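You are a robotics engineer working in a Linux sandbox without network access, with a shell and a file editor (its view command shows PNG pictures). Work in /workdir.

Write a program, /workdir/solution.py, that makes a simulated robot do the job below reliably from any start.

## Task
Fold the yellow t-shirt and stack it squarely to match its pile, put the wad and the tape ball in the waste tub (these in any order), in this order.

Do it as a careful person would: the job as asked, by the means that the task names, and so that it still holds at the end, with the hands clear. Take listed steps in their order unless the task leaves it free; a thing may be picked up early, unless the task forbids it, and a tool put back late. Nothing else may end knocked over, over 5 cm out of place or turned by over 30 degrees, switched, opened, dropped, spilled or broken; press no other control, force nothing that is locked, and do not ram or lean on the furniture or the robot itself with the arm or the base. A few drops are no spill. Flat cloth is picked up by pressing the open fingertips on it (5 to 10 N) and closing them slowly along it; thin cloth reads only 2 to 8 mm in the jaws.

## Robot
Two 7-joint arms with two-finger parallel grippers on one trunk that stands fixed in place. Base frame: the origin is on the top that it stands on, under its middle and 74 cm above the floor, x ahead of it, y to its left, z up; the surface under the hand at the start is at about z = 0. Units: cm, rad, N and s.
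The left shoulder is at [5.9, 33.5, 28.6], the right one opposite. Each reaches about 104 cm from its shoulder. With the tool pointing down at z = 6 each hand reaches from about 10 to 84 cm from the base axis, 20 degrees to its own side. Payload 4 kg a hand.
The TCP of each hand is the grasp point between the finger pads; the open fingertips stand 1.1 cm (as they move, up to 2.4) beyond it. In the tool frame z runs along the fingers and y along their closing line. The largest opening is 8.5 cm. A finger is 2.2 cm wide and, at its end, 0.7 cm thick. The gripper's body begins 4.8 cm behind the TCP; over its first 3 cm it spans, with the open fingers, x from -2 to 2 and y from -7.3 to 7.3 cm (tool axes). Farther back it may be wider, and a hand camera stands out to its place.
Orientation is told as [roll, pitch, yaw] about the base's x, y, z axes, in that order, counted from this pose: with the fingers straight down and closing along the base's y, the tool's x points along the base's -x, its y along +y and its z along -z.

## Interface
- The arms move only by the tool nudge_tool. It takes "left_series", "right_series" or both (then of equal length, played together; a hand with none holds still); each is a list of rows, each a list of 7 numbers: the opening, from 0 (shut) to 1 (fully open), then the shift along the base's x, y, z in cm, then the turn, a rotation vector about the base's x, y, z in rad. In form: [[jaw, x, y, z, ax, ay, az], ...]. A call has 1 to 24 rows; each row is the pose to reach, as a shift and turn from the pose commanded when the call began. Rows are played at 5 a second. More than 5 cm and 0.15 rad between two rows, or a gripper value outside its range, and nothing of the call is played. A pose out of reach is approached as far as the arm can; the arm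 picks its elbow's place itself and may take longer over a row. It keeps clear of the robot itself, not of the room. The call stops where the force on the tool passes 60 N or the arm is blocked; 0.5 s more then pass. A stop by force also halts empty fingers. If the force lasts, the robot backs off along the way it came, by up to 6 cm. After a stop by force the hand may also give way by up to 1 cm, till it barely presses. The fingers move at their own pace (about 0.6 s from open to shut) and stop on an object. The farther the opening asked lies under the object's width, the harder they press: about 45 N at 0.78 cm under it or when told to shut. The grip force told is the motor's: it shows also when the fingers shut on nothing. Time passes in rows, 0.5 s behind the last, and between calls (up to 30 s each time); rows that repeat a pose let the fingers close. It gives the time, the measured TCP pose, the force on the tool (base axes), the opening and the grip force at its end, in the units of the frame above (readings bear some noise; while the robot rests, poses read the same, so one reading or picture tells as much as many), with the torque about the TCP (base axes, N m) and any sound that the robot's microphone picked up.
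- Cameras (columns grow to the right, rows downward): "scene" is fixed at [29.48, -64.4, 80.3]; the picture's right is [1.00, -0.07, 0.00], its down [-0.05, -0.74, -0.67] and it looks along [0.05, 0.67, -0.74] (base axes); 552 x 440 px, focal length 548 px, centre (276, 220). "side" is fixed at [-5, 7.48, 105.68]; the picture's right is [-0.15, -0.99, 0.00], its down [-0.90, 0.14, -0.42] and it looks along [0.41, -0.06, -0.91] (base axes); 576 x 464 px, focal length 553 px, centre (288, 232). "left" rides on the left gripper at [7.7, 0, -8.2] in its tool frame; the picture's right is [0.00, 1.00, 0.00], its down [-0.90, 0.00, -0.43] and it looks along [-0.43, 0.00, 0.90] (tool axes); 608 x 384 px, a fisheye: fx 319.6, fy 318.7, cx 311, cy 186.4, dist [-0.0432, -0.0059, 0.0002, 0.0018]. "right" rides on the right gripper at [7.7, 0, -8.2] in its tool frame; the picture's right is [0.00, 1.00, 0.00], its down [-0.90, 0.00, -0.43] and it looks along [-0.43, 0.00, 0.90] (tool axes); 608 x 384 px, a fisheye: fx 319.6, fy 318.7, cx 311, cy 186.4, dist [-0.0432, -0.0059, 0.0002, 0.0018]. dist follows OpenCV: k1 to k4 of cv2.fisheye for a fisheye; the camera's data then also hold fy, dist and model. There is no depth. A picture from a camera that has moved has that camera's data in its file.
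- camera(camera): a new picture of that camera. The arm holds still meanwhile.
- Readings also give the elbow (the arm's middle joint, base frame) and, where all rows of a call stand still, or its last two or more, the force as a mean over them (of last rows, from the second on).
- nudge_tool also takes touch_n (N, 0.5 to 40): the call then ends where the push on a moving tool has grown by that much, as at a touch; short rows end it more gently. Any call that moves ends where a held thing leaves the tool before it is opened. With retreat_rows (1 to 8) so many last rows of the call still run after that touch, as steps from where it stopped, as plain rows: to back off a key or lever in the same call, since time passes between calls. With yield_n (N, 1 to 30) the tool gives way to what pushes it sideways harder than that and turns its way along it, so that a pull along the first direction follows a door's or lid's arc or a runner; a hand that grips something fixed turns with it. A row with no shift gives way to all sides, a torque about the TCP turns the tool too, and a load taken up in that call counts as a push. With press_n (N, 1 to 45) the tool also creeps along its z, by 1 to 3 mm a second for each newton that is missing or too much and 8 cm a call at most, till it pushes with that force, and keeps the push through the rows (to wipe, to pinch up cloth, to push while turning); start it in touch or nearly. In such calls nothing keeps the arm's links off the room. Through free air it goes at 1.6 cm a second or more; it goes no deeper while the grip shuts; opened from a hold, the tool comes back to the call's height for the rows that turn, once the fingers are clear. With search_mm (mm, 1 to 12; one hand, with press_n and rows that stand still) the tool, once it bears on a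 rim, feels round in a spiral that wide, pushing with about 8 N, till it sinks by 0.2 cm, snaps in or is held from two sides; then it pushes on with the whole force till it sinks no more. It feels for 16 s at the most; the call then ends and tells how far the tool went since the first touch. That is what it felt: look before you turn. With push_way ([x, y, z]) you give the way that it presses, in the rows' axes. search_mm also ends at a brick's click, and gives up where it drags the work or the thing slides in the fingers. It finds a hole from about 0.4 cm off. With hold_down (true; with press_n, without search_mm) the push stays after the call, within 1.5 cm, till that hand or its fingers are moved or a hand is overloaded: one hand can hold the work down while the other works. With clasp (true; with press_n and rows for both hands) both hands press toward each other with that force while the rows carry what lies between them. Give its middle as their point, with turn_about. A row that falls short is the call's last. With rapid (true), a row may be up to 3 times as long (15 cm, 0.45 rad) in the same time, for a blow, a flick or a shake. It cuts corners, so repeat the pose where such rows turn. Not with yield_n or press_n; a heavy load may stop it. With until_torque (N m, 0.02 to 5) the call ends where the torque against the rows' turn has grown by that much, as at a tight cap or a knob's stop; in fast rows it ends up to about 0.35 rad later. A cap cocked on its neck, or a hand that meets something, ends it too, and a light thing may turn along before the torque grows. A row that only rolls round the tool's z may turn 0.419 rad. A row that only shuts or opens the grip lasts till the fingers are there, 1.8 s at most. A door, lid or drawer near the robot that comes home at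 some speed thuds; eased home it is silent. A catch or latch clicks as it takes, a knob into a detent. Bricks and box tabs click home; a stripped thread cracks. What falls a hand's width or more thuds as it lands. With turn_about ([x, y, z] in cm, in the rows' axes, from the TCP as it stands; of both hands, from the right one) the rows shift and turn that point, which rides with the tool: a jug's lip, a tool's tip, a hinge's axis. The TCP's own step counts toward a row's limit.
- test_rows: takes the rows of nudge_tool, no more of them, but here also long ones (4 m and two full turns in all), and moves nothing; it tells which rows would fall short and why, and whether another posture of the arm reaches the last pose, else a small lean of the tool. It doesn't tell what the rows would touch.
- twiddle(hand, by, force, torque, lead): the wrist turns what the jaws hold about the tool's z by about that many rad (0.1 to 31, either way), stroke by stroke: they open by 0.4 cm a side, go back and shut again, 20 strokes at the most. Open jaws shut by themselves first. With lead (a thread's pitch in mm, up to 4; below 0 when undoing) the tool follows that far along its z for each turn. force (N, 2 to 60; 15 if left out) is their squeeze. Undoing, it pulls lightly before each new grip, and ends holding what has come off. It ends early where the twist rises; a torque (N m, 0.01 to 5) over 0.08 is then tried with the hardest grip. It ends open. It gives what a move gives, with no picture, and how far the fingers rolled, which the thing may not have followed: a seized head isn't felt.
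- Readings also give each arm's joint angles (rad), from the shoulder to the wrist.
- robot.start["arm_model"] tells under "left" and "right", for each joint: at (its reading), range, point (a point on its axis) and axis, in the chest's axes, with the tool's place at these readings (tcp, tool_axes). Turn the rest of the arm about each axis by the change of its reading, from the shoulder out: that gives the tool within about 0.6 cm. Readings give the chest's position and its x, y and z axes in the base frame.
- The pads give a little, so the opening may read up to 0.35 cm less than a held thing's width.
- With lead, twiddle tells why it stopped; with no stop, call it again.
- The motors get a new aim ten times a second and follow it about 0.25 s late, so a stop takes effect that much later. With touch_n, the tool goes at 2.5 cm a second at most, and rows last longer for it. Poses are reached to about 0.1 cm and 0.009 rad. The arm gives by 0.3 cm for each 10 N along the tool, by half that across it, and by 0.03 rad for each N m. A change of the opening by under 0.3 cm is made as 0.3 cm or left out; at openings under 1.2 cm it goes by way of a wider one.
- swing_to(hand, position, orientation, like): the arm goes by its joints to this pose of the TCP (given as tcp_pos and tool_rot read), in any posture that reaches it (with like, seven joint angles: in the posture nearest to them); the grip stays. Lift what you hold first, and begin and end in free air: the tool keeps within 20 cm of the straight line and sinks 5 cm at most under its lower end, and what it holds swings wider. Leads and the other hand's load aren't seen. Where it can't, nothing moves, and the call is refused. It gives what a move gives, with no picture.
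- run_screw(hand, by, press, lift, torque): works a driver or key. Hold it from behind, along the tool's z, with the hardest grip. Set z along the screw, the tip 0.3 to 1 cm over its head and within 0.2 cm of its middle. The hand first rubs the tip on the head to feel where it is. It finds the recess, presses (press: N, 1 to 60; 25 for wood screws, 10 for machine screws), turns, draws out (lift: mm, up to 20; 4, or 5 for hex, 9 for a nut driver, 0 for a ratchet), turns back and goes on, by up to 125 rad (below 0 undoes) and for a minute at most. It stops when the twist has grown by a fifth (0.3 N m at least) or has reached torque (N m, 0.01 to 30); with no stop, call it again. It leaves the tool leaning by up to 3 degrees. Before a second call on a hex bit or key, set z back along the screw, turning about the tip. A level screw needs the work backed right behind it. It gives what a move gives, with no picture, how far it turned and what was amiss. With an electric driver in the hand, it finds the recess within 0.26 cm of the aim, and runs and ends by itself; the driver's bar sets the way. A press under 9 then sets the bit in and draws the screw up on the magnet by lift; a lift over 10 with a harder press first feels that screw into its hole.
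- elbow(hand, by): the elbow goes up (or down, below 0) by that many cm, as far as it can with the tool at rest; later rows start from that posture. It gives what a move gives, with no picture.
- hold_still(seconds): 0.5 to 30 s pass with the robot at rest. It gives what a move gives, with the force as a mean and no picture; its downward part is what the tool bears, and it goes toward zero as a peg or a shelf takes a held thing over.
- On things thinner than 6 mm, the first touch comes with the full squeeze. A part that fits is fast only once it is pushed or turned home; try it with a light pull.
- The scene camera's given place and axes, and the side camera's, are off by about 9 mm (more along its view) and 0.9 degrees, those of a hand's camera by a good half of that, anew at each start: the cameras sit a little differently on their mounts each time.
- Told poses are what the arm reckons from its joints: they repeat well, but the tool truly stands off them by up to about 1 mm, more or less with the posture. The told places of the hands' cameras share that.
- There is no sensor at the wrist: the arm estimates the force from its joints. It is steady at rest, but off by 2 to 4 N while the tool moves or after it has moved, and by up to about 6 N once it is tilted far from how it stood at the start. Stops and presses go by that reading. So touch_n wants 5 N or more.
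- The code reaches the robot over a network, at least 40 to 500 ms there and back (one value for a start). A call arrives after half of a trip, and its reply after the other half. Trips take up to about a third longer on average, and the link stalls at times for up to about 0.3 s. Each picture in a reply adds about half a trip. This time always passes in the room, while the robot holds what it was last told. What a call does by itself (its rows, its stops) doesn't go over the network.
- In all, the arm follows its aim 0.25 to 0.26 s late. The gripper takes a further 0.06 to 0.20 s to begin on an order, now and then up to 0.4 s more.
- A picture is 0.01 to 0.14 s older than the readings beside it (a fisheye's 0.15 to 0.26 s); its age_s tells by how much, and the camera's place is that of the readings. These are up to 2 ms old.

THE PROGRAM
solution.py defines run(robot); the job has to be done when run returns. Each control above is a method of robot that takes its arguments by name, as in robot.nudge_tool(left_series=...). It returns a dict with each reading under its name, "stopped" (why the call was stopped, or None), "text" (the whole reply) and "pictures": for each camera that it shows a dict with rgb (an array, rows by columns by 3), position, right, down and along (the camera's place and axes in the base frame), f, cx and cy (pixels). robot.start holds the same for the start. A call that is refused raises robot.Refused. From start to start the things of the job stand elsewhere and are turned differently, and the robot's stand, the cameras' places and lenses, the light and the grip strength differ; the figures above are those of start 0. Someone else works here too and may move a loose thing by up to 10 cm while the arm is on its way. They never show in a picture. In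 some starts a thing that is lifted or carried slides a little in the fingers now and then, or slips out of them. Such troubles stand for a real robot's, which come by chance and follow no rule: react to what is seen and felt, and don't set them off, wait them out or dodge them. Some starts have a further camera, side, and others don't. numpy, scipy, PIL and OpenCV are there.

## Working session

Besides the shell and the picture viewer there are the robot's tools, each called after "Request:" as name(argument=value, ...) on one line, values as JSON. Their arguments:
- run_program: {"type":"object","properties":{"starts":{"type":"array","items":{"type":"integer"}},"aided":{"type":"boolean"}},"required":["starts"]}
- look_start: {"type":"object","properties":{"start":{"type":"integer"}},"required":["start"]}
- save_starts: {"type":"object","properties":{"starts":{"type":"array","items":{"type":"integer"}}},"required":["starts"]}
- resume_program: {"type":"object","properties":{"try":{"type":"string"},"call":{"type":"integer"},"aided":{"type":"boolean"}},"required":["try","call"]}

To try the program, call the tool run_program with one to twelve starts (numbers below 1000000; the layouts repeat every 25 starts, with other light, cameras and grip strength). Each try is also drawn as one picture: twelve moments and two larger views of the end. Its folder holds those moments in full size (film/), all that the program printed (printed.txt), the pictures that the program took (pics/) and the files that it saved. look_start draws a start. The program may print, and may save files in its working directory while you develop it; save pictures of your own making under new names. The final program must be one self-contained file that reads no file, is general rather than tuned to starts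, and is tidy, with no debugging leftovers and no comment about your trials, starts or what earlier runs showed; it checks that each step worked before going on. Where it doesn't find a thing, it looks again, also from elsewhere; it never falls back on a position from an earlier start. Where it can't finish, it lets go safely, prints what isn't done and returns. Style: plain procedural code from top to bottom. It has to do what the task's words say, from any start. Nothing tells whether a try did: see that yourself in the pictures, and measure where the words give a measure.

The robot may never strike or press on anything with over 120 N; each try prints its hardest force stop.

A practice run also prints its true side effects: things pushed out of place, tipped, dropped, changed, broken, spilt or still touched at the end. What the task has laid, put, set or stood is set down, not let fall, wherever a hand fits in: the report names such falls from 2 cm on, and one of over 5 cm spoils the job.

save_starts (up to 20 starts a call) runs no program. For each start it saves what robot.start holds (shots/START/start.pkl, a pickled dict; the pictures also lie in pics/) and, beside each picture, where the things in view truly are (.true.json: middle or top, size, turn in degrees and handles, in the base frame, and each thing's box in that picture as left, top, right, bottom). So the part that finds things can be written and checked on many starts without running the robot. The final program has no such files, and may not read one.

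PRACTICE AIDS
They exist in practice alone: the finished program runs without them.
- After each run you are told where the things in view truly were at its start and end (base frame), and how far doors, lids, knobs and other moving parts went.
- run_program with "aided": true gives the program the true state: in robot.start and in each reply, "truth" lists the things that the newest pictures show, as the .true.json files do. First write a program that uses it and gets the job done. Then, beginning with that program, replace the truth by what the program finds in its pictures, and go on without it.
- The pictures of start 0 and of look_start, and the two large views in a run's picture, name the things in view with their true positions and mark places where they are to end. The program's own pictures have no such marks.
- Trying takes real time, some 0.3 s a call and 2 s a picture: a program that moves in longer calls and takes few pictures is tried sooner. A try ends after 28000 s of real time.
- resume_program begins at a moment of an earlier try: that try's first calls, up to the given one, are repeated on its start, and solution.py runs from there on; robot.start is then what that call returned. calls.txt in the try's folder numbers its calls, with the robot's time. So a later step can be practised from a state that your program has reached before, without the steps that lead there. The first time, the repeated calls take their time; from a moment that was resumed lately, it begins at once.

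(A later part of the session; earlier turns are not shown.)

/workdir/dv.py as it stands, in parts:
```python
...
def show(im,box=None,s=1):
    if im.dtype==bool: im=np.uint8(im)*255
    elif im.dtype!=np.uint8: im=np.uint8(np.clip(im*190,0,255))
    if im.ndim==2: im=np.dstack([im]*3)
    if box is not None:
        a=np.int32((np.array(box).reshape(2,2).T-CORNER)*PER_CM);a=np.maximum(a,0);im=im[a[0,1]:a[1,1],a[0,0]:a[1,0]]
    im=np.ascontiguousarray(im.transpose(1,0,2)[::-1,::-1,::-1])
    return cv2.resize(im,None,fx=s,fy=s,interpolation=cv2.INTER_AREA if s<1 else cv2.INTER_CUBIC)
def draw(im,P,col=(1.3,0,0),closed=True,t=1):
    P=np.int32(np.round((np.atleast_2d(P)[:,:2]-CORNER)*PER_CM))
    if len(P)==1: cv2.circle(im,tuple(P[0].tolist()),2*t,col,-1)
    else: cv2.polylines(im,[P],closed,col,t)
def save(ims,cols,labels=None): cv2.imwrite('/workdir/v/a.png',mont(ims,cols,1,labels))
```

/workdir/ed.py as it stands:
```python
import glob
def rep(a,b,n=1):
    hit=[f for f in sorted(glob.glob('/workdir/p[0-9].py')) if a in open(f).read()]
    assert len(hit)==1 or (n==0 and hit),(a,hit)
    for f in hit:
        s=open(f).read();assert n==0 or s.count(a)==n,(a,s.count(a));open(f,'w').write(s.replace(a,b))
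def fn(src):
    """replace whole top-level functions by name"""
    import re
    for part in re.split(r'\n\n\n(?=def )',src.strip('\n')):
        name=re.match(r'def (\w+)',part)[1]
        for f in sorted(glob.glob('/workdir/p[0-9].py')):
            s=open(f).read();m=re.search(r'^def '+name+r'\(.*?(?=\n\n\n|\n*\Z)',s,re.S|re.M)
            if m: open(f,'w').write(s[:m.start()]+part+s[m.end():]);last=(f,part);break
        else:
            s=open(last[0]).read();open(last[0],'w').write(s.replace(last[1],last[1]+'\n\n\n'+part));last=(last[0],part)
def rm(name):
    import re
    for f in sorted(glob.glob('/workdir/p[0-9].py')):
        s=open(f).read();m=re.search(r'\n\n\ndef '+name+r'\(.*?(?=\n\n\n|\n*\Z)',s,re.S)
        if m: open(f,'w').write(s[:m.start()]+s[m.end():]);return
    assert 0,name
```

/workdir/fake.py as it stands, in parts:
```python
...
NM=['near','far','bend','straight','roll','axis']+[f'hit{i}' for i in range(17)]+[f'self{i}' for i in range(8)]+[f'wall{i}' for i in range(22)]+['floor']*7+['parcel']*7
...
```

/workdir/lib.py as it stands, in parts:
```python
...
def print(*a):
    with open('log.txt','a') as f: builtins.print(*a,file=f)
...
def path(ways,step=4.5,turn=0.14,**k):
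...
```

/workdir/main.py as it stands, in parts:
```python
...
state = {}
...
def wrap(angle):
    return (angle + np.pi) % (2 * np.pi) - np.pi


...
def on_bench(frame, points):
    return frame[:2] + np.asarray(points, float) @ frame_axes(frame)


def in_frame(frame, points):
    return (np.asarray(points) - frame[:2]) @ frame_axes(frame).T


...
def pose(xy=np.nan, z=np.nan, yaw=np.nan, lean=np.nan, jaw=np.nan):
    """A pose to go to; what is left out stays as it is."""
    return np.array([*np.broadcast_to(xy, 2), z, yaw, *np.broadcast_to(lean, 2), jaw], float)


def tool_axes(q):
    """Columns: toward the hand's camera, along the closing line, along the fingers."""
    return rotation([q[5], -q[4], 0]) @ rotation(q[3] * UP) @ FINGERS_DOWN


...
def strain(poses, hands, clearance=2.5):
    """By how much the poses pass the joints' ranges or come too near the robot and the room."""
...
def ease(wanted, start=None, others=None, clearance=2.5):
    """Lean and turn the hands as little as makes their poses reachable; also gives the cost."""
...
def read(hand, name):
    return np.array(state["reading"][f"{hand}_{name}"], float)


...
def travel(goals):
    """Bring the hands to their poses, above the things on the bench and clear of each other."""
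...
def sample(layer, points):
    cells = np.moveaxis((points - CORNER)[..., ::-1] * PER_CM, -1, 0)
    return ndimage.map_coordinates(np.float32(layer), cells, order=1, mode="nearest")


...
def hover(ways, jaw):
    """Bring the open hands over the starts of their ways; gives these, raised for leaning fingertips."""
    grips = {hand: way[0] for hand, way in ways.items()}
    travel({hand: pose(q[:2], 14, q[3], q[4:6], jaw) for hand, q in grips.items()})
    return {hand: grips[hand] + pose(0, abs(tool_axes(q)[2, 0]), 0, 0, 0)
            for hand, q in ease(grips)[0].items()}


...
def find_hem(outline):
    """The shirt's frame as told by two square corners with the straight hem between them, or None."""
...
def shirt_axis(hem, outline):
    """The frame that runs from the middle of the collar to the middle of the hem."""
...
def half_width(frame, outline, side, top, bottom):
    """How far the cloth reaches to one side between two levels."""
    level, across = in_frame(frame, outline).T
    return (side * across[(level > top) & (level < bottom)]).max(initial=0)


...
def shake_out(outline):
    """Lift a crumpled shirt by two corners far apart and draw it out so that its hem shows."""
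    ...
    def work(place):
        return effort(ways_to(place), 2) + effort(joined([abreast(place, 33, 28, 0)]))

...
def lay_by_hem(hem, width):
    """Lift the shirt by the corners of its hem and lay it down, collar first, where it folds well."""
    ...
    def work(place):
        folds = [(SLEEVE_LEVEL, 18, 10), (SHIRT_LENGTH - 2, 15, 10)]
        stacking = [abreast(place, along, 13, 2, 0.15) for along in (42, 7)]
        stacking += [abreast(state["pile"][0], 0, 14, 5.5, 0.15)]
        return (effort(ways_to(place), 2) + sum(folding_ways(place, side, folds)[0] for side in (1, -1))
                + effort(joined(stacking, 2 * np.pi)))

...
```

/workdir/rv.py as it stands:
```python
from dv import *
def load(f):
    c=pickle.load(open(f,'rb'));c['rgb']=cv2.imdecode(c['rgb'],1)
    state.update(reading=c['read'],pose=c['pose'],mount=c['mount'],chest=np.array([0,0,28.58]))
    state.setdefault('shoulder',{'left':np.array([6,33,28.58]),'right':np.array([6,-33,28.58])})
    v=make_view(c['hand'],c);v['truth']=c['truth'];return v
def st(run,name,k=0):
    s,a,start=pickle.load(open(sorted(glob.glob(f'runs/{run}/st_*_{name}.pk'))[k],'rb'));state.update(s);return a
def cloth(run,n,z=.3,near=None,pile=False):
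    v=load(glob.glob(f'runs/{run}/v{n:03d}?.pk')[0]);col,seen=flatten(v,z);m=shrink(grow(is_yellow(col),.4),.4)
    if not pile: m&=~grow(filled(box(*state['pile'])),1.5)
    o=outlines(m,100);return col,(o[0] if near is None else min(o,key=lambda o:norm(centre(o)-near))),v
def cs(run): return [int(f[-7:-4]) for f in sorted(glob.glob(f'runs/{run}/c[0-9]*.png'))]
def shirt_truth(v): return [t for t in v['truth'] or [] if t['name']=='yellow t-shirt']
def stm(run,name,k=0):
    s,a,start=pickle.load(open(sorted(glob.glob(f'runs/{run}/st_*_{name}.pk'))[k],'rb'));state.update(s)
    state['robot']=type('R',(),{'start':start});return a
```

View /workdir/v/a.png

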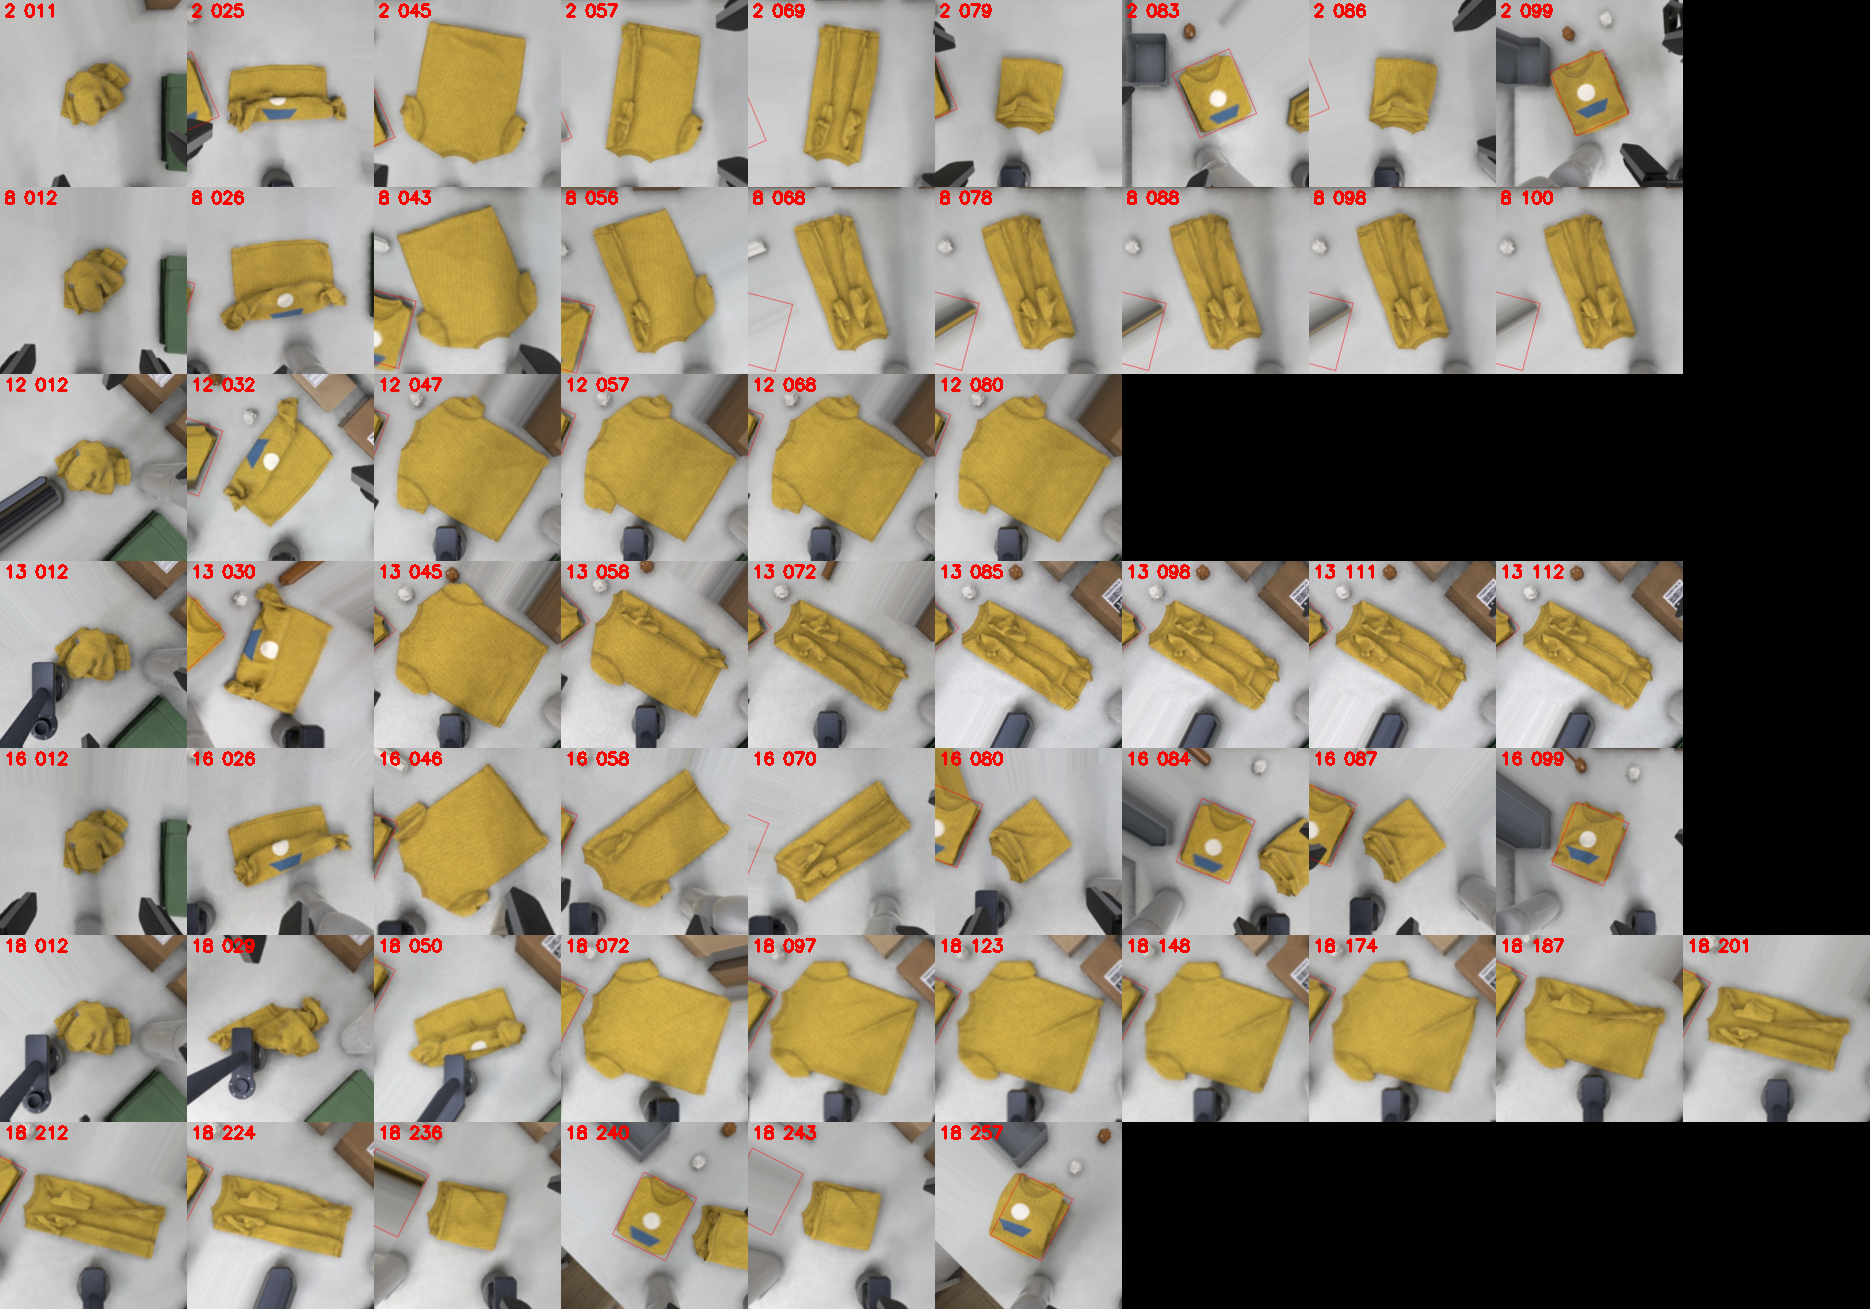

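```bash
cd /workdir && for s in 8 13 18; do sed -n '/> fold_hem_up/,/> turn_onto/p' runs/025_start$s/log.txt | grep 'nudge 1[0-9]' | cut -c1-170; done; echo; sed -n '/> fold_side/,$p' runs/025_start12/log.txt | cut -c1-190 | sed -n '1,9p;48,66p'; sed -n '/^pinch.*#55/,/cloth #72/p' runs/025_start18/log.txt | cut -c1-170
```

```text
    #72 nudge 13 t=314 | [53.5 -2.5  2.9] F[1. 2. 3.] w0.31 e[37. 18. 53.] j7 -2.2 | [ 57.8 -16.1   2.6] F[ 1. -0.  0.] w0.2 e[ 40. -23.  52.] j7 -1.4
    #82 nudge 12 t=364 | [53.3 -2.6  2.9] F[0. 1. 1.] w0.31 e[37. 18. 53.] j7 -2.2 | [ 57.6 -16.5   2.7] F[ 2. -0. -1.] w0.2 e[ 41. -25.  51.] j7 -1.4
    #92 nudge 12 t=414 | [53.4 -2.8  2.8] F[1. 1. 2.] w0.31 e[37. 18. 53.] j7 -2.2 | [ 57.7 -16.6   2.7] F[ 0. -1. -0.] w0.2 e[ 40. -25.  52.] j7 -1.4
    #77 nudge 15 t=386 | [ 17.8 -24.5   2.7] F[-0. -1. -1.] w0.0 e[12. -3. 50.] j7 -1.0 | [  5.4 -16.8   2.8] F[ 2. -1.  5.] w0.2 e[-12. -13.  60.] j7 -0.3
    #90 nudge 15 t=420 | [ 18.3 -24.    2.7] F[-0. -1. -1.] w0.0 e[12. -3. 50.] j7 -0.9 | [  5.9 -16.4   2.9] F[ 2. -1.  3.] w0.24 e[-12. -13.  60.] j7 -0.3
    #104 nudge 15 t=457 | [ 18.2 -24.    2.7] F[-1. -1. -1.] w0.0 e[12. -3. 50.] j7 -0.9 | [  5.8 -16.3   2.8] F[ 1. -0.  4.] w0.2 e[-11. -12.  60.] j7 -0.4
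    #205 nudge 15 t=992 | [ 22.3 -21.7   3. ] F[ 1. -1.  4.] w0.2 e[31.  1. 40.] j7 -1.8 | [  8.2 -18.    2.8] F[ 1. -1.  4.] w0.04 e[-15.  -8.  56.] j7 -0.6
    #217 nudge 15 t=1037 | [ 22.2 -21.6   3. ] F[ 1. -1.  4.] w0.32 e[12. -2. 51.] j7 -1.2 | [  8.3 -17.8   2.9] F[2. 0. 6.] w0.2 e[-18. -12.  56.] j7 -0.4
    #229 nudge 16 t=1073 | [ 22.3 -21.7   3. ] F[ 2. -2.  3.] w0.36 e[12. -2. 51.] j7 -1.2 | [  8.4 -18.    2.8] F[ 1. -1.  4.] w0.24 e[-18. -12.  56.] j7 -0.5

> fold_side at #47
    #48 swing 0 t=257 | [44.5 -5.5 16.4] F[1. 2. 0.] w3.04 e[25. 14. 61.] j7 -2.6
    #49 swing 0 t=268 | [ 26.2 -29.   16.4] F[-1. -1. -1.] w8.51 e[  6. -34.  71.] j7 1.6
    #50 nudge 1 t=270 | [44.5 -5.5 16.4] F[1. 2. 0.] w3.04 e[25. 14. 61.] j7 -2.6 | [ 26.2 -29.   16.4] F[-1. -1. -2.] w3.0 e[  6. -34.  71.] j7 1.6
    #51 nudge 9 t=275 | [44.5 -5.5  5.4] F[ 0.  0. -1.] w3.04 e[28. 11. 57.] j7 -2.6 | [ 26.2 -29.3   8. ] F[-1. -1. -1.] w3.0 e[ 19. -38.  68.] j7 1.7
   ! right hand out of reach, approached as far as the arm can: row 4 (row 4: joint 4 at its end (1 is at the shoulder); short by 2.2 cm and 0.087 rad)
    #52 nudge 4 t=277 | [44.5 -5.5 15.5] F[ 0.  1. -0.] w3.04 e[25. 14. 61.] j7 -2.6 | [ 26.2 -29.2  18.1] F[-1. -0. -3.] w3.0 e[  5. -33.  71.] j7 2.0
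pinch({left,right}) -> False #52 wall=646 [3.04, 3.0]
    #53 swing 0 t=280 | [ 26.2 -29.2  18.1] F[-1. -0. -1.] w3.0 e[  5. -33.  71.] j7 2.0
   ! stopped in row 4 (right hand): the arm was blocked (upper arm on something outside); the commanded pose is now the measured one
   ! STOP stopped in row 4 (right hand): the arm was blocked (upper arm on something outside); the commanded pose is now the measured one
    #86 elbow 0 t=462 | [ 25.8 -29.3   7.6] F[-0. -2. -1.] w2.96 e[ 22. -47.  65.] j7 1.0
   ! right hand out of reach, approached as far as the arm can: row 1
    #87 nudge 1 t=462 | [44.5 -5.5  7.2] F[-1.  0. -0.] w3.04 e[27. 12. 58.] j7 -2.6 | [ 25.8 -29.3   7.6] F[-0. -2. -1.] w2.96 e[ 22. -47.  65.] j7 1.0
   ! right hand out of reach, approached as far as the arm can: row 1 (row 1: joint 4 at its end (1 is at the shoulder); short by 0.1 cm and 0.07 rad)
    #88 elbow 0 t=463 | [ 25.8 -29.3   7.6] F[-0. -2. -1.] w2.96 e[ 22. -47.  65.] j7 1.0
   ! right hand out of reach, approached as far as the arm can: row 1
    #89 nudge 1 t=464 | [44.5 -5.5  7.2] F[-1.  0. -0.] w3.04 e[27. 12. 58.] j7 -2.6 | [ 25.8 -29.3   7.6] F[-0. -2. -1.] w2.96 e[ 22. -47.  65.] j7 1.0
   ! right hand out of reach, approached as far as the arm can: row 1 (row 1: joint 4 at its end (1 is at the shoulder); short by 0.1 cm and 0.07 rad)
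    #90 elbow 0 t=465 | [ 25.8 -29.3   7.6] F[-0. -2. -1.] w2.96 e[ 22. -47.  65.] j7 1.0
   ! right hand out of reach, approached as far as the arm can: row 1
    #91 nudge 1 t=466 | [44.5 -5.5  9.2] F[ 1.  1. -1.] w3.04 e[27. 12. 59.] j7 -2.6 | [ 25.8 -29.3   7.6] F[-0. -2. -1.] w2.96 e[ 22. -47.  65.] j7 1.0
   ! right hand out of reach, approached as far as the arm can: row 1 (row 1: joint 4 at its end (1 is at the shoulder); short by 2.0 cm and 0.122 rad)
pinch({left,right}) -> False #91 wall=866 [3.04, 2.96]
Traceback (most recent call last):
  File "/workdir/wrapdev.py", line 60, in go
    if resume is None: (body or M.run)(r)
                       ~~~~~~~~~~~~~~~^^^
pinch({left,right}) -> True #55 wall=872 [0.32, 0.44]
    #56 nudge 24 t=281 | [31.1 19.4 48.1] F[-2. -0. -1.] w0.32 e[ 5. 35. 71.] j7 1.6 | [16.5 -3.5 48.1] F[-0.  1. -2.] w0.36 e[  7. -32.  71.] j7 -0.2
    #57 nudge 24 t=290 | [39.3  3.5 29.3] F[ 0. -1. -1.] w0.32 e[26. 31. 66.] j7 2.3 | [12.6 11.8 29.4] F[-0.  2. -0.] w0.36 e[ 11. -19.  68.] j7 -1.8
    #58 nudge 16 t=294 | [ 31.  -21.7   3.1] F[ 1. -2. -1.] w0.32 e[29.  6. 51.] j7 1.7 | [  3.9 -13.4   3.1] F[1. 3. 2.] w0.36 e[ -9. -15.  63.] j7 -2.6
    #59 nudge 5 t=296 | [ 31.3 -22.   13.5] F[-0. -1. -1.] w3.0 e[30.  8. 53.] j7 1.9 | [  4.5 -13.5  13.4] F[-1.  2. -1.] w2.96 e[  6. -30.  70.] j7 -2.0
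carry({left,right}) -> True #59 wall=982
lay_by_hem([-15.93 -14.57   0.37], 30.18) -> None #59 wall=982
    #60 nudge 1 t=297 | [ 31.4 -21.9  16.3] F[ 1. -2. -1.] w3.0 e[29.  9. 54.] j7 2.0 | [  4.7 -13.6  16.4] F[-0.  0. -1.] w2.96 e[  7. -35.  71.] j7 -2.0
    #61 swing 0 t=305 | [12.3 12.2 50.4] F[ 0. -1. -1.] w3.0 e[ 3. 46. 69.] j7 -0.2
    #62 swing 0 t=312 | [ 38.9 -14.   20.4] F[-0.  2.  0.] w2.96 e[ 16. -27.  69.] j7 0.0
    #63 swing 0 t=313 | [20.9  3.8 46.4] F[-1. -1. -1.] w3.0 e[ 5. 37. 70.] j7 0.0
    #64 nudge 1 t=315 | [20.9  3.8 46.4] F[-1. -1. -1.] w8.52 e[ 4. 37. 70.] j7 0.0 | [ 38.9 -14.   20.4] F[-0.  2.  0.] w2.96 e[ 16. -27.  69.] j7 0.0
    #66 swing 0 t=323 | [44.  33.  20.4] F[ 0. -2. -1.] w8.52 e[18. 33. 69.] j7 0.0
    #67 swing 0 t=326 | [ 24.3 -23.8  50.5] F[ 1.  1. -0.] w2.96 e[ -5. -39.  69.] j7 0.0
    #68 nudge 1 t=328 | [44.  33.  20.4] F[ 0. -1. -1.] w8.52 e[18. 33. 69.] j7 0.0 | [ 24.3 -23.7  50.5] F[ 1.  1. -0.] w8.52 e[ -5. -39.  69.] j7 0.0
    #70 swing 0 t=334 | [ 38.9 -14.   20.4] F[1. 0. 1.] w8.52 e[ 16. -28.  69.] j7 0.0
    #71 swing 0 t=339 | [42.4 27.3 53.4] F[ 1.  0. -0.] w8.52 e[10. 35. 70.] j7 1.4
  cloth #72 rect [24.1  0.4] -17 [40.  43.4] area 1356
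```

```bash
cd /workdir && cat > /tmp/e.py <<'E'
import sys;sys.path.insert(0,'/workdir')
from ed import *
fn('''def hover(ways, jaw):
    """Bring the open hands over the starts of their ways; gives the poses in which they grip there."""
    grips = ease({hand: way[0] for hand, way in ways.items()})[0]
    travel({hand: pose(q[:2], 14, q[3], q[4:6], jaw) for hand, q in grips.items()})
    return {hand: q + pose(0, abs(tool_axes(q)[2, 0]), 0, 0, 0) for hand, q in grips.items()}''')
E
python /tmp/e.py; cat > t19.py <<'E'
from rv import *
import main as M
ims=[]
def bp(footprint,stations,work):
    crowded = 0.3 * np.clip(2 - state["room"], 0, 4) ** 2 + 0.0015 * np.maximum(6 - state["room"], 0)
    cov=np.argwhere(cv2.fillPoly(np.zeros((121, 121)), [np.int32(60.5 + footprint)], 1).T)-60
    R=np.array([0,0,-np.pi/4]);res=[]
    for hd in (-62,-70,-77,-84,-90):
        c=[]
        for f in range(2,28,1):
            for l in range(30,48,1):
                fr=np.r_[on_bench(R,[f,l]),np.radians(hd-45)];c.append((sample(crowded,on_bench(fr,cov)).sum()-0.15*l,f,l,fr))
        c.sort(key=lambda x:x[0]);a,f,l,fr=c[0];t=time.time();w=work(fr);print(hd,f,l,'crowd',round(a+.15*l,1),'work',round(w,1),'prior',round(fr[2]**2,1),round(time.time()-t,1));res.append(fr)
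    im=np.dstack([np.clip(.5+state['room']/12,0,1)*(state['room']>0)]*3).astype(np.float32)
    for fr,col in zip(res[::2],((1.3,0,0),(0,1,0),(0,0,1.3))): draw(im,on_bench(fr,footprint),col)
    ims.append(show(im,(-20,75,-50,60),.8));raise KeyError
M.best_place=bp
for run,n in (('025_start18',50),('025_start12',32),('025_start13',30)):
    stm(run,'spread_shirt');col,o,v=cloth(run,n)
    try: M.lay_by_hem(*find_hem(o))
    except KeyError: pass
save(ims,3)
E
python t19.py
```

```text
-62 5 38 crowd 4.5 work 4.2 prior 3.5 0.6
-70 10 39 crowd 1.4 work 6.3 prior 4.0 0.7
-77 15 41 crowd 1.1 work 11.2 prior 4.5 1.1
-84 19 42 crowd 0.6 work 15.6 prior 5.1 1.3
-90 22 43 crowd 5.5 work 23.1 prior 5.6 1.4Traceback (most recent call last):
  File "/workdir/t19.py", line 20, in <module>
    try: M.lay_by_hem(*find_hem(o))
         ~~~~~~~~~~~~^^^^^^^^^^^^^^
  File "/workdir/main.py", line 1007, in lay_by_hem
    lift = [abreast(hem, SHIRT_LENGTH - 1, width - 3, 0), abreast(hem, 34, 28, 24)]
                                           ~~~~~~^~~
TypeError: unsupported operand type(s) for -: 'NoneType' and 'int'
```

View /workdir/v/a.png

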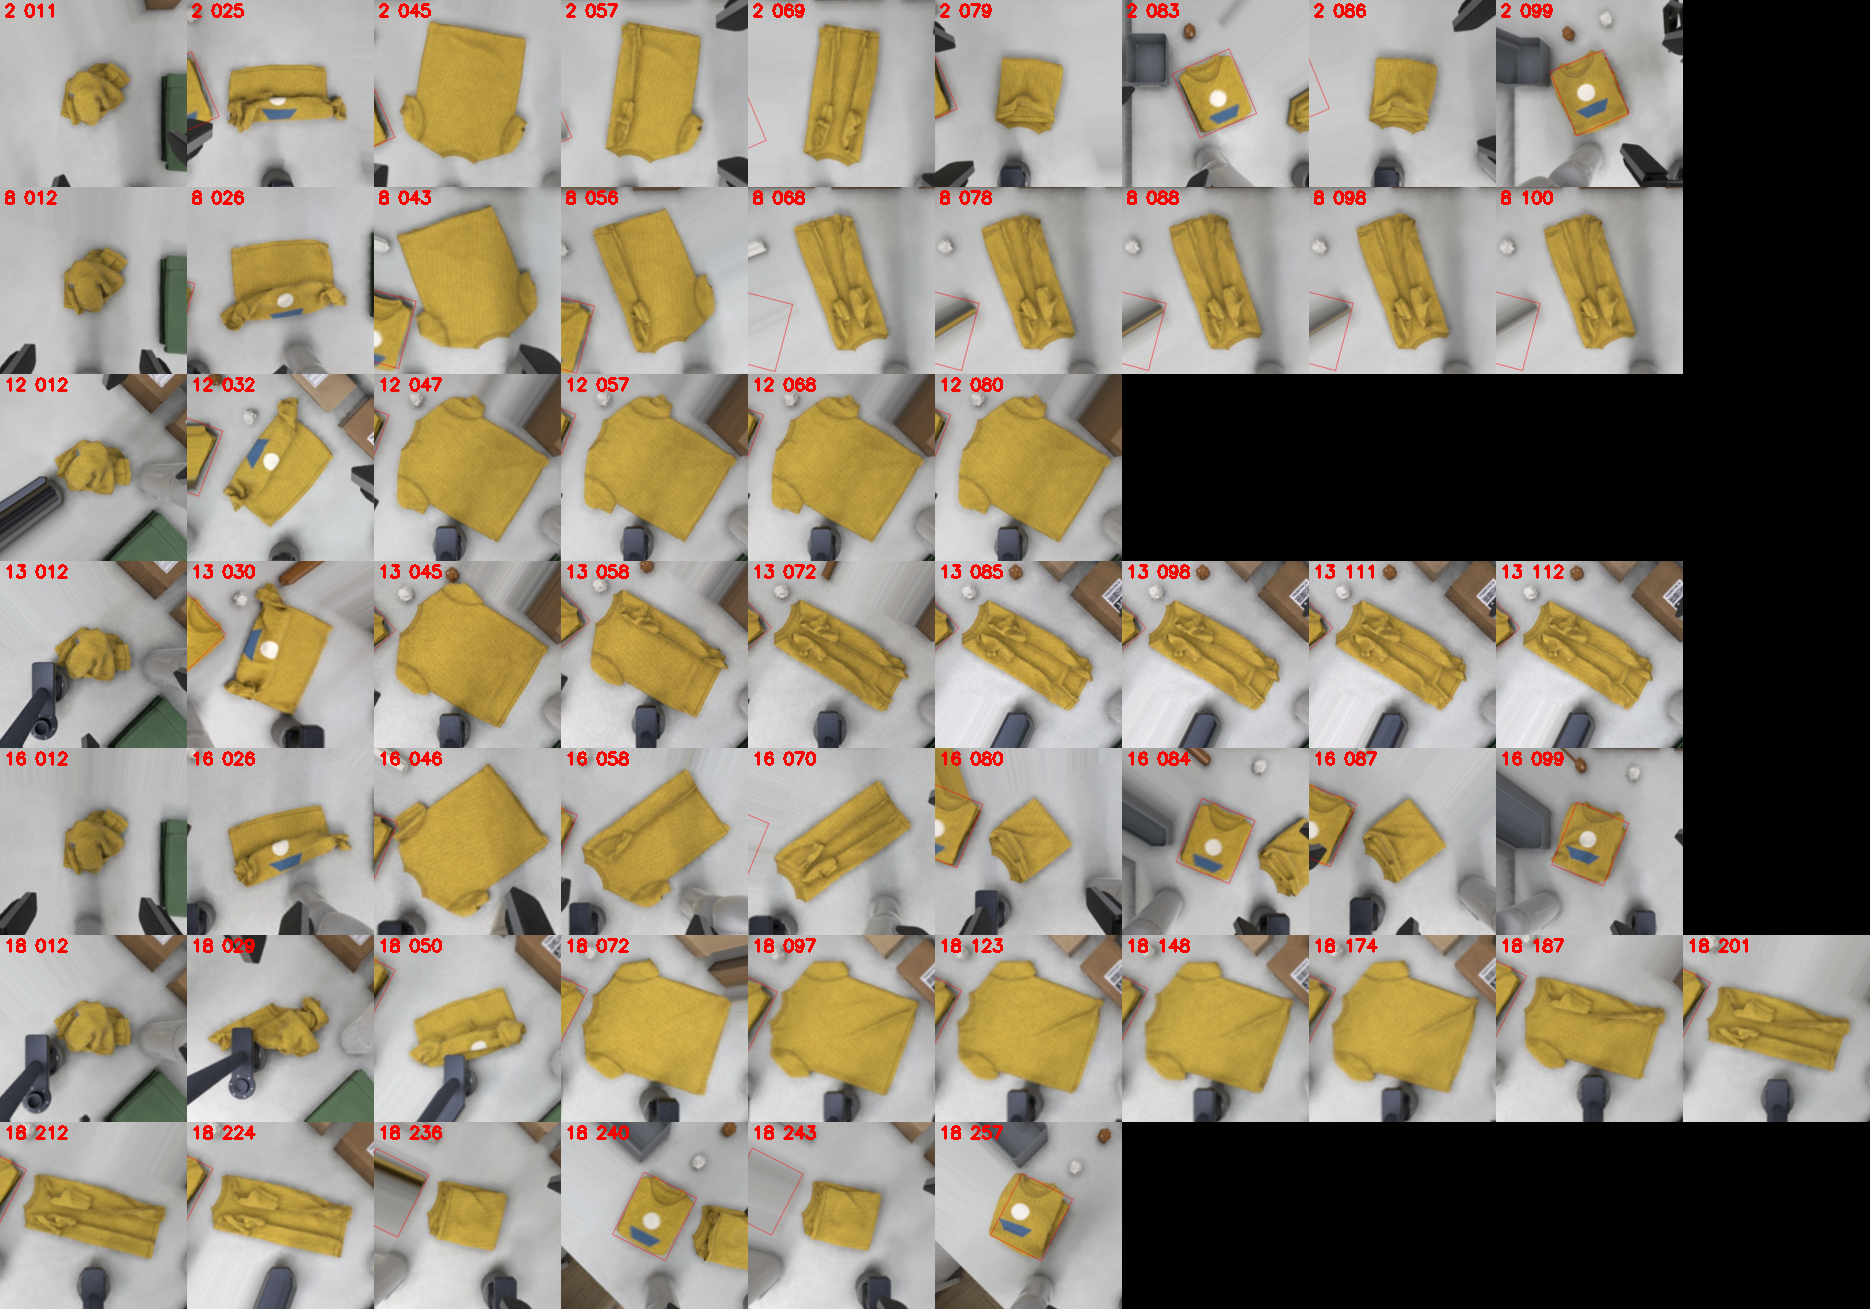

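```bash
cd /workdir && for s in 18 12; do sed -n '/^pinch.*#17/,/^carry/p' runs/025_start$s/log.txt | cut -c1-170; done; grep -h -B1 "robot's body" runs/024_start1/log.txt | cut -c1-170; cat > t20.py <<'E'
from rv import *
import main as M
from fake import NM
stm('025_start18','spread_shirt');col,o,v=cloth('025_start18',12,near=np.array([9,-13]))
M.best_place=lambda *a:np.array([4.09,-7.32,.36])
def pinch(ways):
    st=None
    for i in range(len(ways['left'])):
        w={h:ways[h][i] for h in ways};e,c=ease(w,st);st={h:(e[h]-w[h])[3:6] for h in w};s=strain(e,['right'])
        print(i,round(c,2),*[f'{h} {w[h][:4].round(1)} d{(e[h]-w[h])[3:6].round(2)}' for h in w],{NM[i]:float(round(s[i],1)) for i in np.flatnonzero(s>.05)})
M.pinch=pinch
M.shake_out(o)
E
python t20.py
```

```text
pinch({left,right}) -> True #17 wall=180 [0.2, 0.28]
    #18 nudge 24 t=99 | [11.6 -0.1 22.2] F[-0. -2. -1.] w0.2 e[ 7. 26. 70.] j7 0.5 | [  4.2 -25.8  20.3] F[-0.  1. -1.] w0.28 e[  6. -33.  71.] j7 -0.3
   ! right hand out of reach, approached as far as the arm can: row 9 (row 9: the arm would meet the robot's body; short by 1.6 cm and 0.035 rad)
    #19 elbow 0 t=101 | [  4.2 -25.8  20.2] F[-0.  1. -1.] w0.28 e[  6. -33.  71.] j7 -0.3
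   ! right hand out of reach, approached as far as the arm can: row 1
    #20 nudge 18 t=102 | [12.3  0.9 24.2] F[-1. -1. -0.] w0.2 e[ 7. 28. 70.] j7 0.5 | [  4.2 -25.8  20.2] F[-0.  1. -1.] w0.28 e[  6. -33.  71.] j7 -0.3
   ! right hand out of reach, approached as far as the arm can: row 1 (row 1: the arm would meet the robot's body; short by 2.4 cm and 0.017 rad)
    #21 nudge 9 t=105 | [ 5.9 10.2  3.9] F[-0. -1.  0.] w0.2 e[ 6. 13. 65.] j7 -0.1 | [ 17.  -18.7   3.8] F[0. 0. 1.] w0.28 e[ 11. -11.  64.] j7 0.4
    #22 nudge 4 t=107 | [ 5.9 10.5 13.9] F[-1. -2. -0.] w3.0 e[ 6. 29. 70.] j7 -0.3 | [ 17.3 -19.1  14. ] F[-0.  2. -2.] w2.96 e[  8. -31.  71.] j7 0.9
carry({left,right}) -> True #22 wall=246
pinch({left,right}) -> True #17 wall=232 [0.3, 0.46]
    #18 nudge 18 t=110 | [12.2 -0.3 22.1] F[ 0. -0. -1.] w0.27 e[ 7. 25. 70.] j7 -2.6 | [  4.7 -25.7  19.1] F[ 0.  0. -2.] w0.27 e[  7. -32.  71.] j7 -0.3
   ! right hand out of reach, approached as far as the arm can: row 8 (row 8: the arm would meet the robot's body; short by 2.7 cm and 0.07 rad)
    #19 nudge 24 t=117 | [ 34.  -25.   42.7] F[ 1.  1. -2.] w0.27 e[17.  9. 61.] j7 -0.8 | [ -3.9 -11.   42.9] F[-1. -1. -2.] w0.27 e[  6. -41.  70.] j7 -2.2
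    #20 nudge 24 t=123 | [49.7 -5.9 16.4] F[-1.  2. -2.] w0.27 e[28. 15. 59.] j7 -0.1 | [13.6 16.6 16.4] F[-1. -1. -1.] w0.27 e[  9. -12.  65.] j7 -2.2
    #21 nudge 7 t=125 | [47.9  1.2  3.9] F[-0.  0. -0.] w0.27 e[30. 15. 58.] j7 -0.1 | [21.3 18.3  3.9] F[-1. -1. -1.] w0.27 e[21. -6. 57.] j7 -1.8
    #22 nudge 4 t=126 | [47.8  1.3 13.9] F[ 1.  0. -2.] w2.96 e[26. 19. 63.] j7 -0.1 | [21.3 18.  13.9] F[-2. -1. -2.] w2.96 e[ 20. -11.  62.] j7 -1.8
carry({left,right}) -> True #22 wall=352
    #94 nudge 5 t=376 | [ 8.3 57.9  9.8] F[2. 0. 0.] w2.96 e[10. 47. 68.] j7 0.0 | [12.5 41.8  8.3] F[-2. -1.  1.] w3.04 e[15.  6. 42.] j7 -2.8
   ! right hand out of reach, approached as far as the arm can: row 3 (row 3: the arm would meet the robot's body; short by 1.4 cm and 0.087 rad)
0 2.16 left [10.9 -3.1  0.   1.3] d[-0.24 -0.25 -0.37] right [  5.  -24.2   0.   -1.8] d[ 0.05 -0.11 -0.53] {'near': 0.2, 'hit6': 0.1}
1 1.83 left [11.7 -0.2 20.   1.3] d[0. 0. 0.] right [  4.2 -27.1  20.   -1.8] d[ 0.07  0.   -0.5 ] {'self0': 1.4, 'self1': 0.2}
2 0.11 left [18.9 10.5 40.   1.5] d[0. 0. 0.] right [ 14.7 -27.3  40.   -1.7] d[-0.   -0.1  -0.14] {}
3 0.0 left [24.8 15.9 40.   1.6] d[0. 0. 0.] right [ 26.5 -22.1  40.   -1.5] d[-0.  0.  0.] {}
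4 0.0 left [30.7 20.8 40.   1.8] d[0. 0. 0.] right [ 38.4 -16.4  40.   -1.4] d[-0.  0.  0.] {}
5 0.02 left [35.3 29.  41.   1.9] d[0. 0. 0.] right [ 51.5 -14.1  41.   -1.2] d[-0.    0.05 -0.06] {}
6 0.19 left [40.9 31.1 38.   1.9] d[0. 0. 0.] right [ 57.1 -11.9  38.   -1.2] d[-0.01  0.14 -0.19] {'wall4': 0.1}
7 0.0 left [20.3 23.4 28.   1.9] d[0. 0. 0.] right [ 36.5 -19.7  28.   -1.2] d[0. 0. 0.] {}
8 0.0 left [ 9.4 18.2 16.   1.9] d[-0.   -0.01  0.02] right [ 24.9 -23.   16.   -1.2] d[0. 0. 0.] {}
9 0.37 left [ 6.5 11.8  4.   1.9] d[-0.   -0.03  0.1 ] right [ 18.5 -20.1   4.   -1.2] d[-0.05  0.08 -0.3 ] {'near': 0.1}
10 0.49 left [ 5.9 10.5  1.5  1.9] d[-0.07 -0.04  0.11] right [ 17.2 -19.5   1.5  -1.2] d[-0.05  0.09 -0.33] {'near': 0.1}
```

```bash
cd /workdir && cat > t21.py <<'E'
from rv import *
import re
for run in sys.argv[1:]:
  for d in sorted(glob.glob(f'runs/{run}_start*')):
    r=d[5:];st(r,'spread_shirt');L=open(d+'/log.txt').read()
    for n,x,y in re.findall(r'cloth #(\d+) rect \[ *(\S+) +(\S+) *\].*\nfind_hem.*\nlies_flat',L)[1:6]:
        col,o,v=cloth(r,int(n),near=np.array([float(x),float(y)]));hem,w=find_hem(o);frame=shirt_axis(hem,o)
        widths = np.array([[half_width(frame, o, side, level - 1, level + 1) for side in (1, -1)] for level in (SLEEVE_LEVEL, 24, 30, 36, 41)]) - SHIRT_WIDTH / 2
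        print(r,n,round(w,1),in_frame(frame,o)[:,0].min().round(1),wrap(frame[2]-hem[2]).round(3),*widths.T.round(1))
E
python t21.py 024 025
```

```text
024_start0 42 31.4 0.9 0.001 [2.1 0.9 0.7 0.4 0.1] [ 3.2 -0.1  0.1  0.3  0.4]
024_start1 39 31.5 0.6 0.022 [5.3 0.6 0.5 0.3 0.1] [3.4 0.2 0.2 0.1 0.1]
024_start11 40 31.3 1.1 0.013 [4.2 0.6 0.5 0.4 0.2] [ 3.3 -0.1  0.1  0.1  0. ]
024_start13 43 31.7 1.3 0.018 [2.1 0.1 0.1 0.3 0.3] [4.1 0.5 0.5 0.3 0.3]
024_start16 40 31.4 0.9 0.007 [4.  0.2 0.2 0.1 0.1] [4.5 0.5 0.5 0.5 0.4]
024_start8 42 31.7 2.0 0.018 [3.9 0.7 0.7 0.5 0.3] [ 2.3  0.1  0.1 -0.   0.1]
024_start8 59 31.1 2.4 0.017 [2.7 0.9 0.8 0.5 0.1] [ 2.1 -0.1 -0.1 -0.2 -0.2]
024_start8 76 31.4 2.0 0.025 [3.5 0.9 0.7 0.4 0.1] [2.4 0.  0.2 0.1 0.1]
024_start8 93 31.5 2.0 0.023 [3.4 0.6 0.5 0.2 0.1] [2.7 0.1 0.2 0.2 0.1]
024_start8 109 31.2 2.1 0.03 [ 3.4  0.6  0.5  0.2 -0.1] [2.8 0.2 0.2 0.2 0.1]
025_start12 47 31.2 1.0 0.02 [ 2.4  0.3  0.3  0.1 -0. ] [6.1 0.8 0.8 0.3 0.2]
025_start13 45 29.6 0.6 0.007 [ 3.5  0.7  0.6  0.4 -0.4] [ 2.9  0.3  0.3  0.  -0.5]
025_start16 46 31.5 1.2 -0.001 [4.9 0.7 0.6 0.4 0.2] [ 2.8 -0.3 -0.1 -0.   0.1]
025_start18 72 31.6 0.1 0.045 [4.5 1.9 1.6 1.1 0.6] [ 1.2 -1.  -0.7 -0.2 -0. ]
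025_start18 97 31.5 0.9 0.066 [3.9 1.6 1.2 0.6 0.2] [ 1.7 -1.2 -0.3 -0.3 -0. ]
025_start18 123 30.7 1.4 0.059 [ 4.4  2.   1.4  0.6 -0. ] [ 1.5 -1.3 -0.5 -0.5 -0.3]
025_start18 148 31.3 1.3 0.083 [ 3.7  1.3  0.8  0.3 -0.2] [ 2.2 -0.8 -0.1 -0.2 -0. ]
025_start18 174 31.0 1.8 0.067 [ 3.5  1.3  0.8  0.1 -0.3] [ 2.1 -1.1 -0.3 -0.4 -0.2]
025_start2 45 31.1 1.6 0.014 [ 2.8  0.3  0.4  0.1 -0.1] [3.  0.2 0.3 0.2 0.1]
025_start8 43 31.4 1.7 0.036 [ 2.6 -0.4 -0.1 -0.1 -0.1] [3.9 1.2 1.1 0.8 0.4]
```

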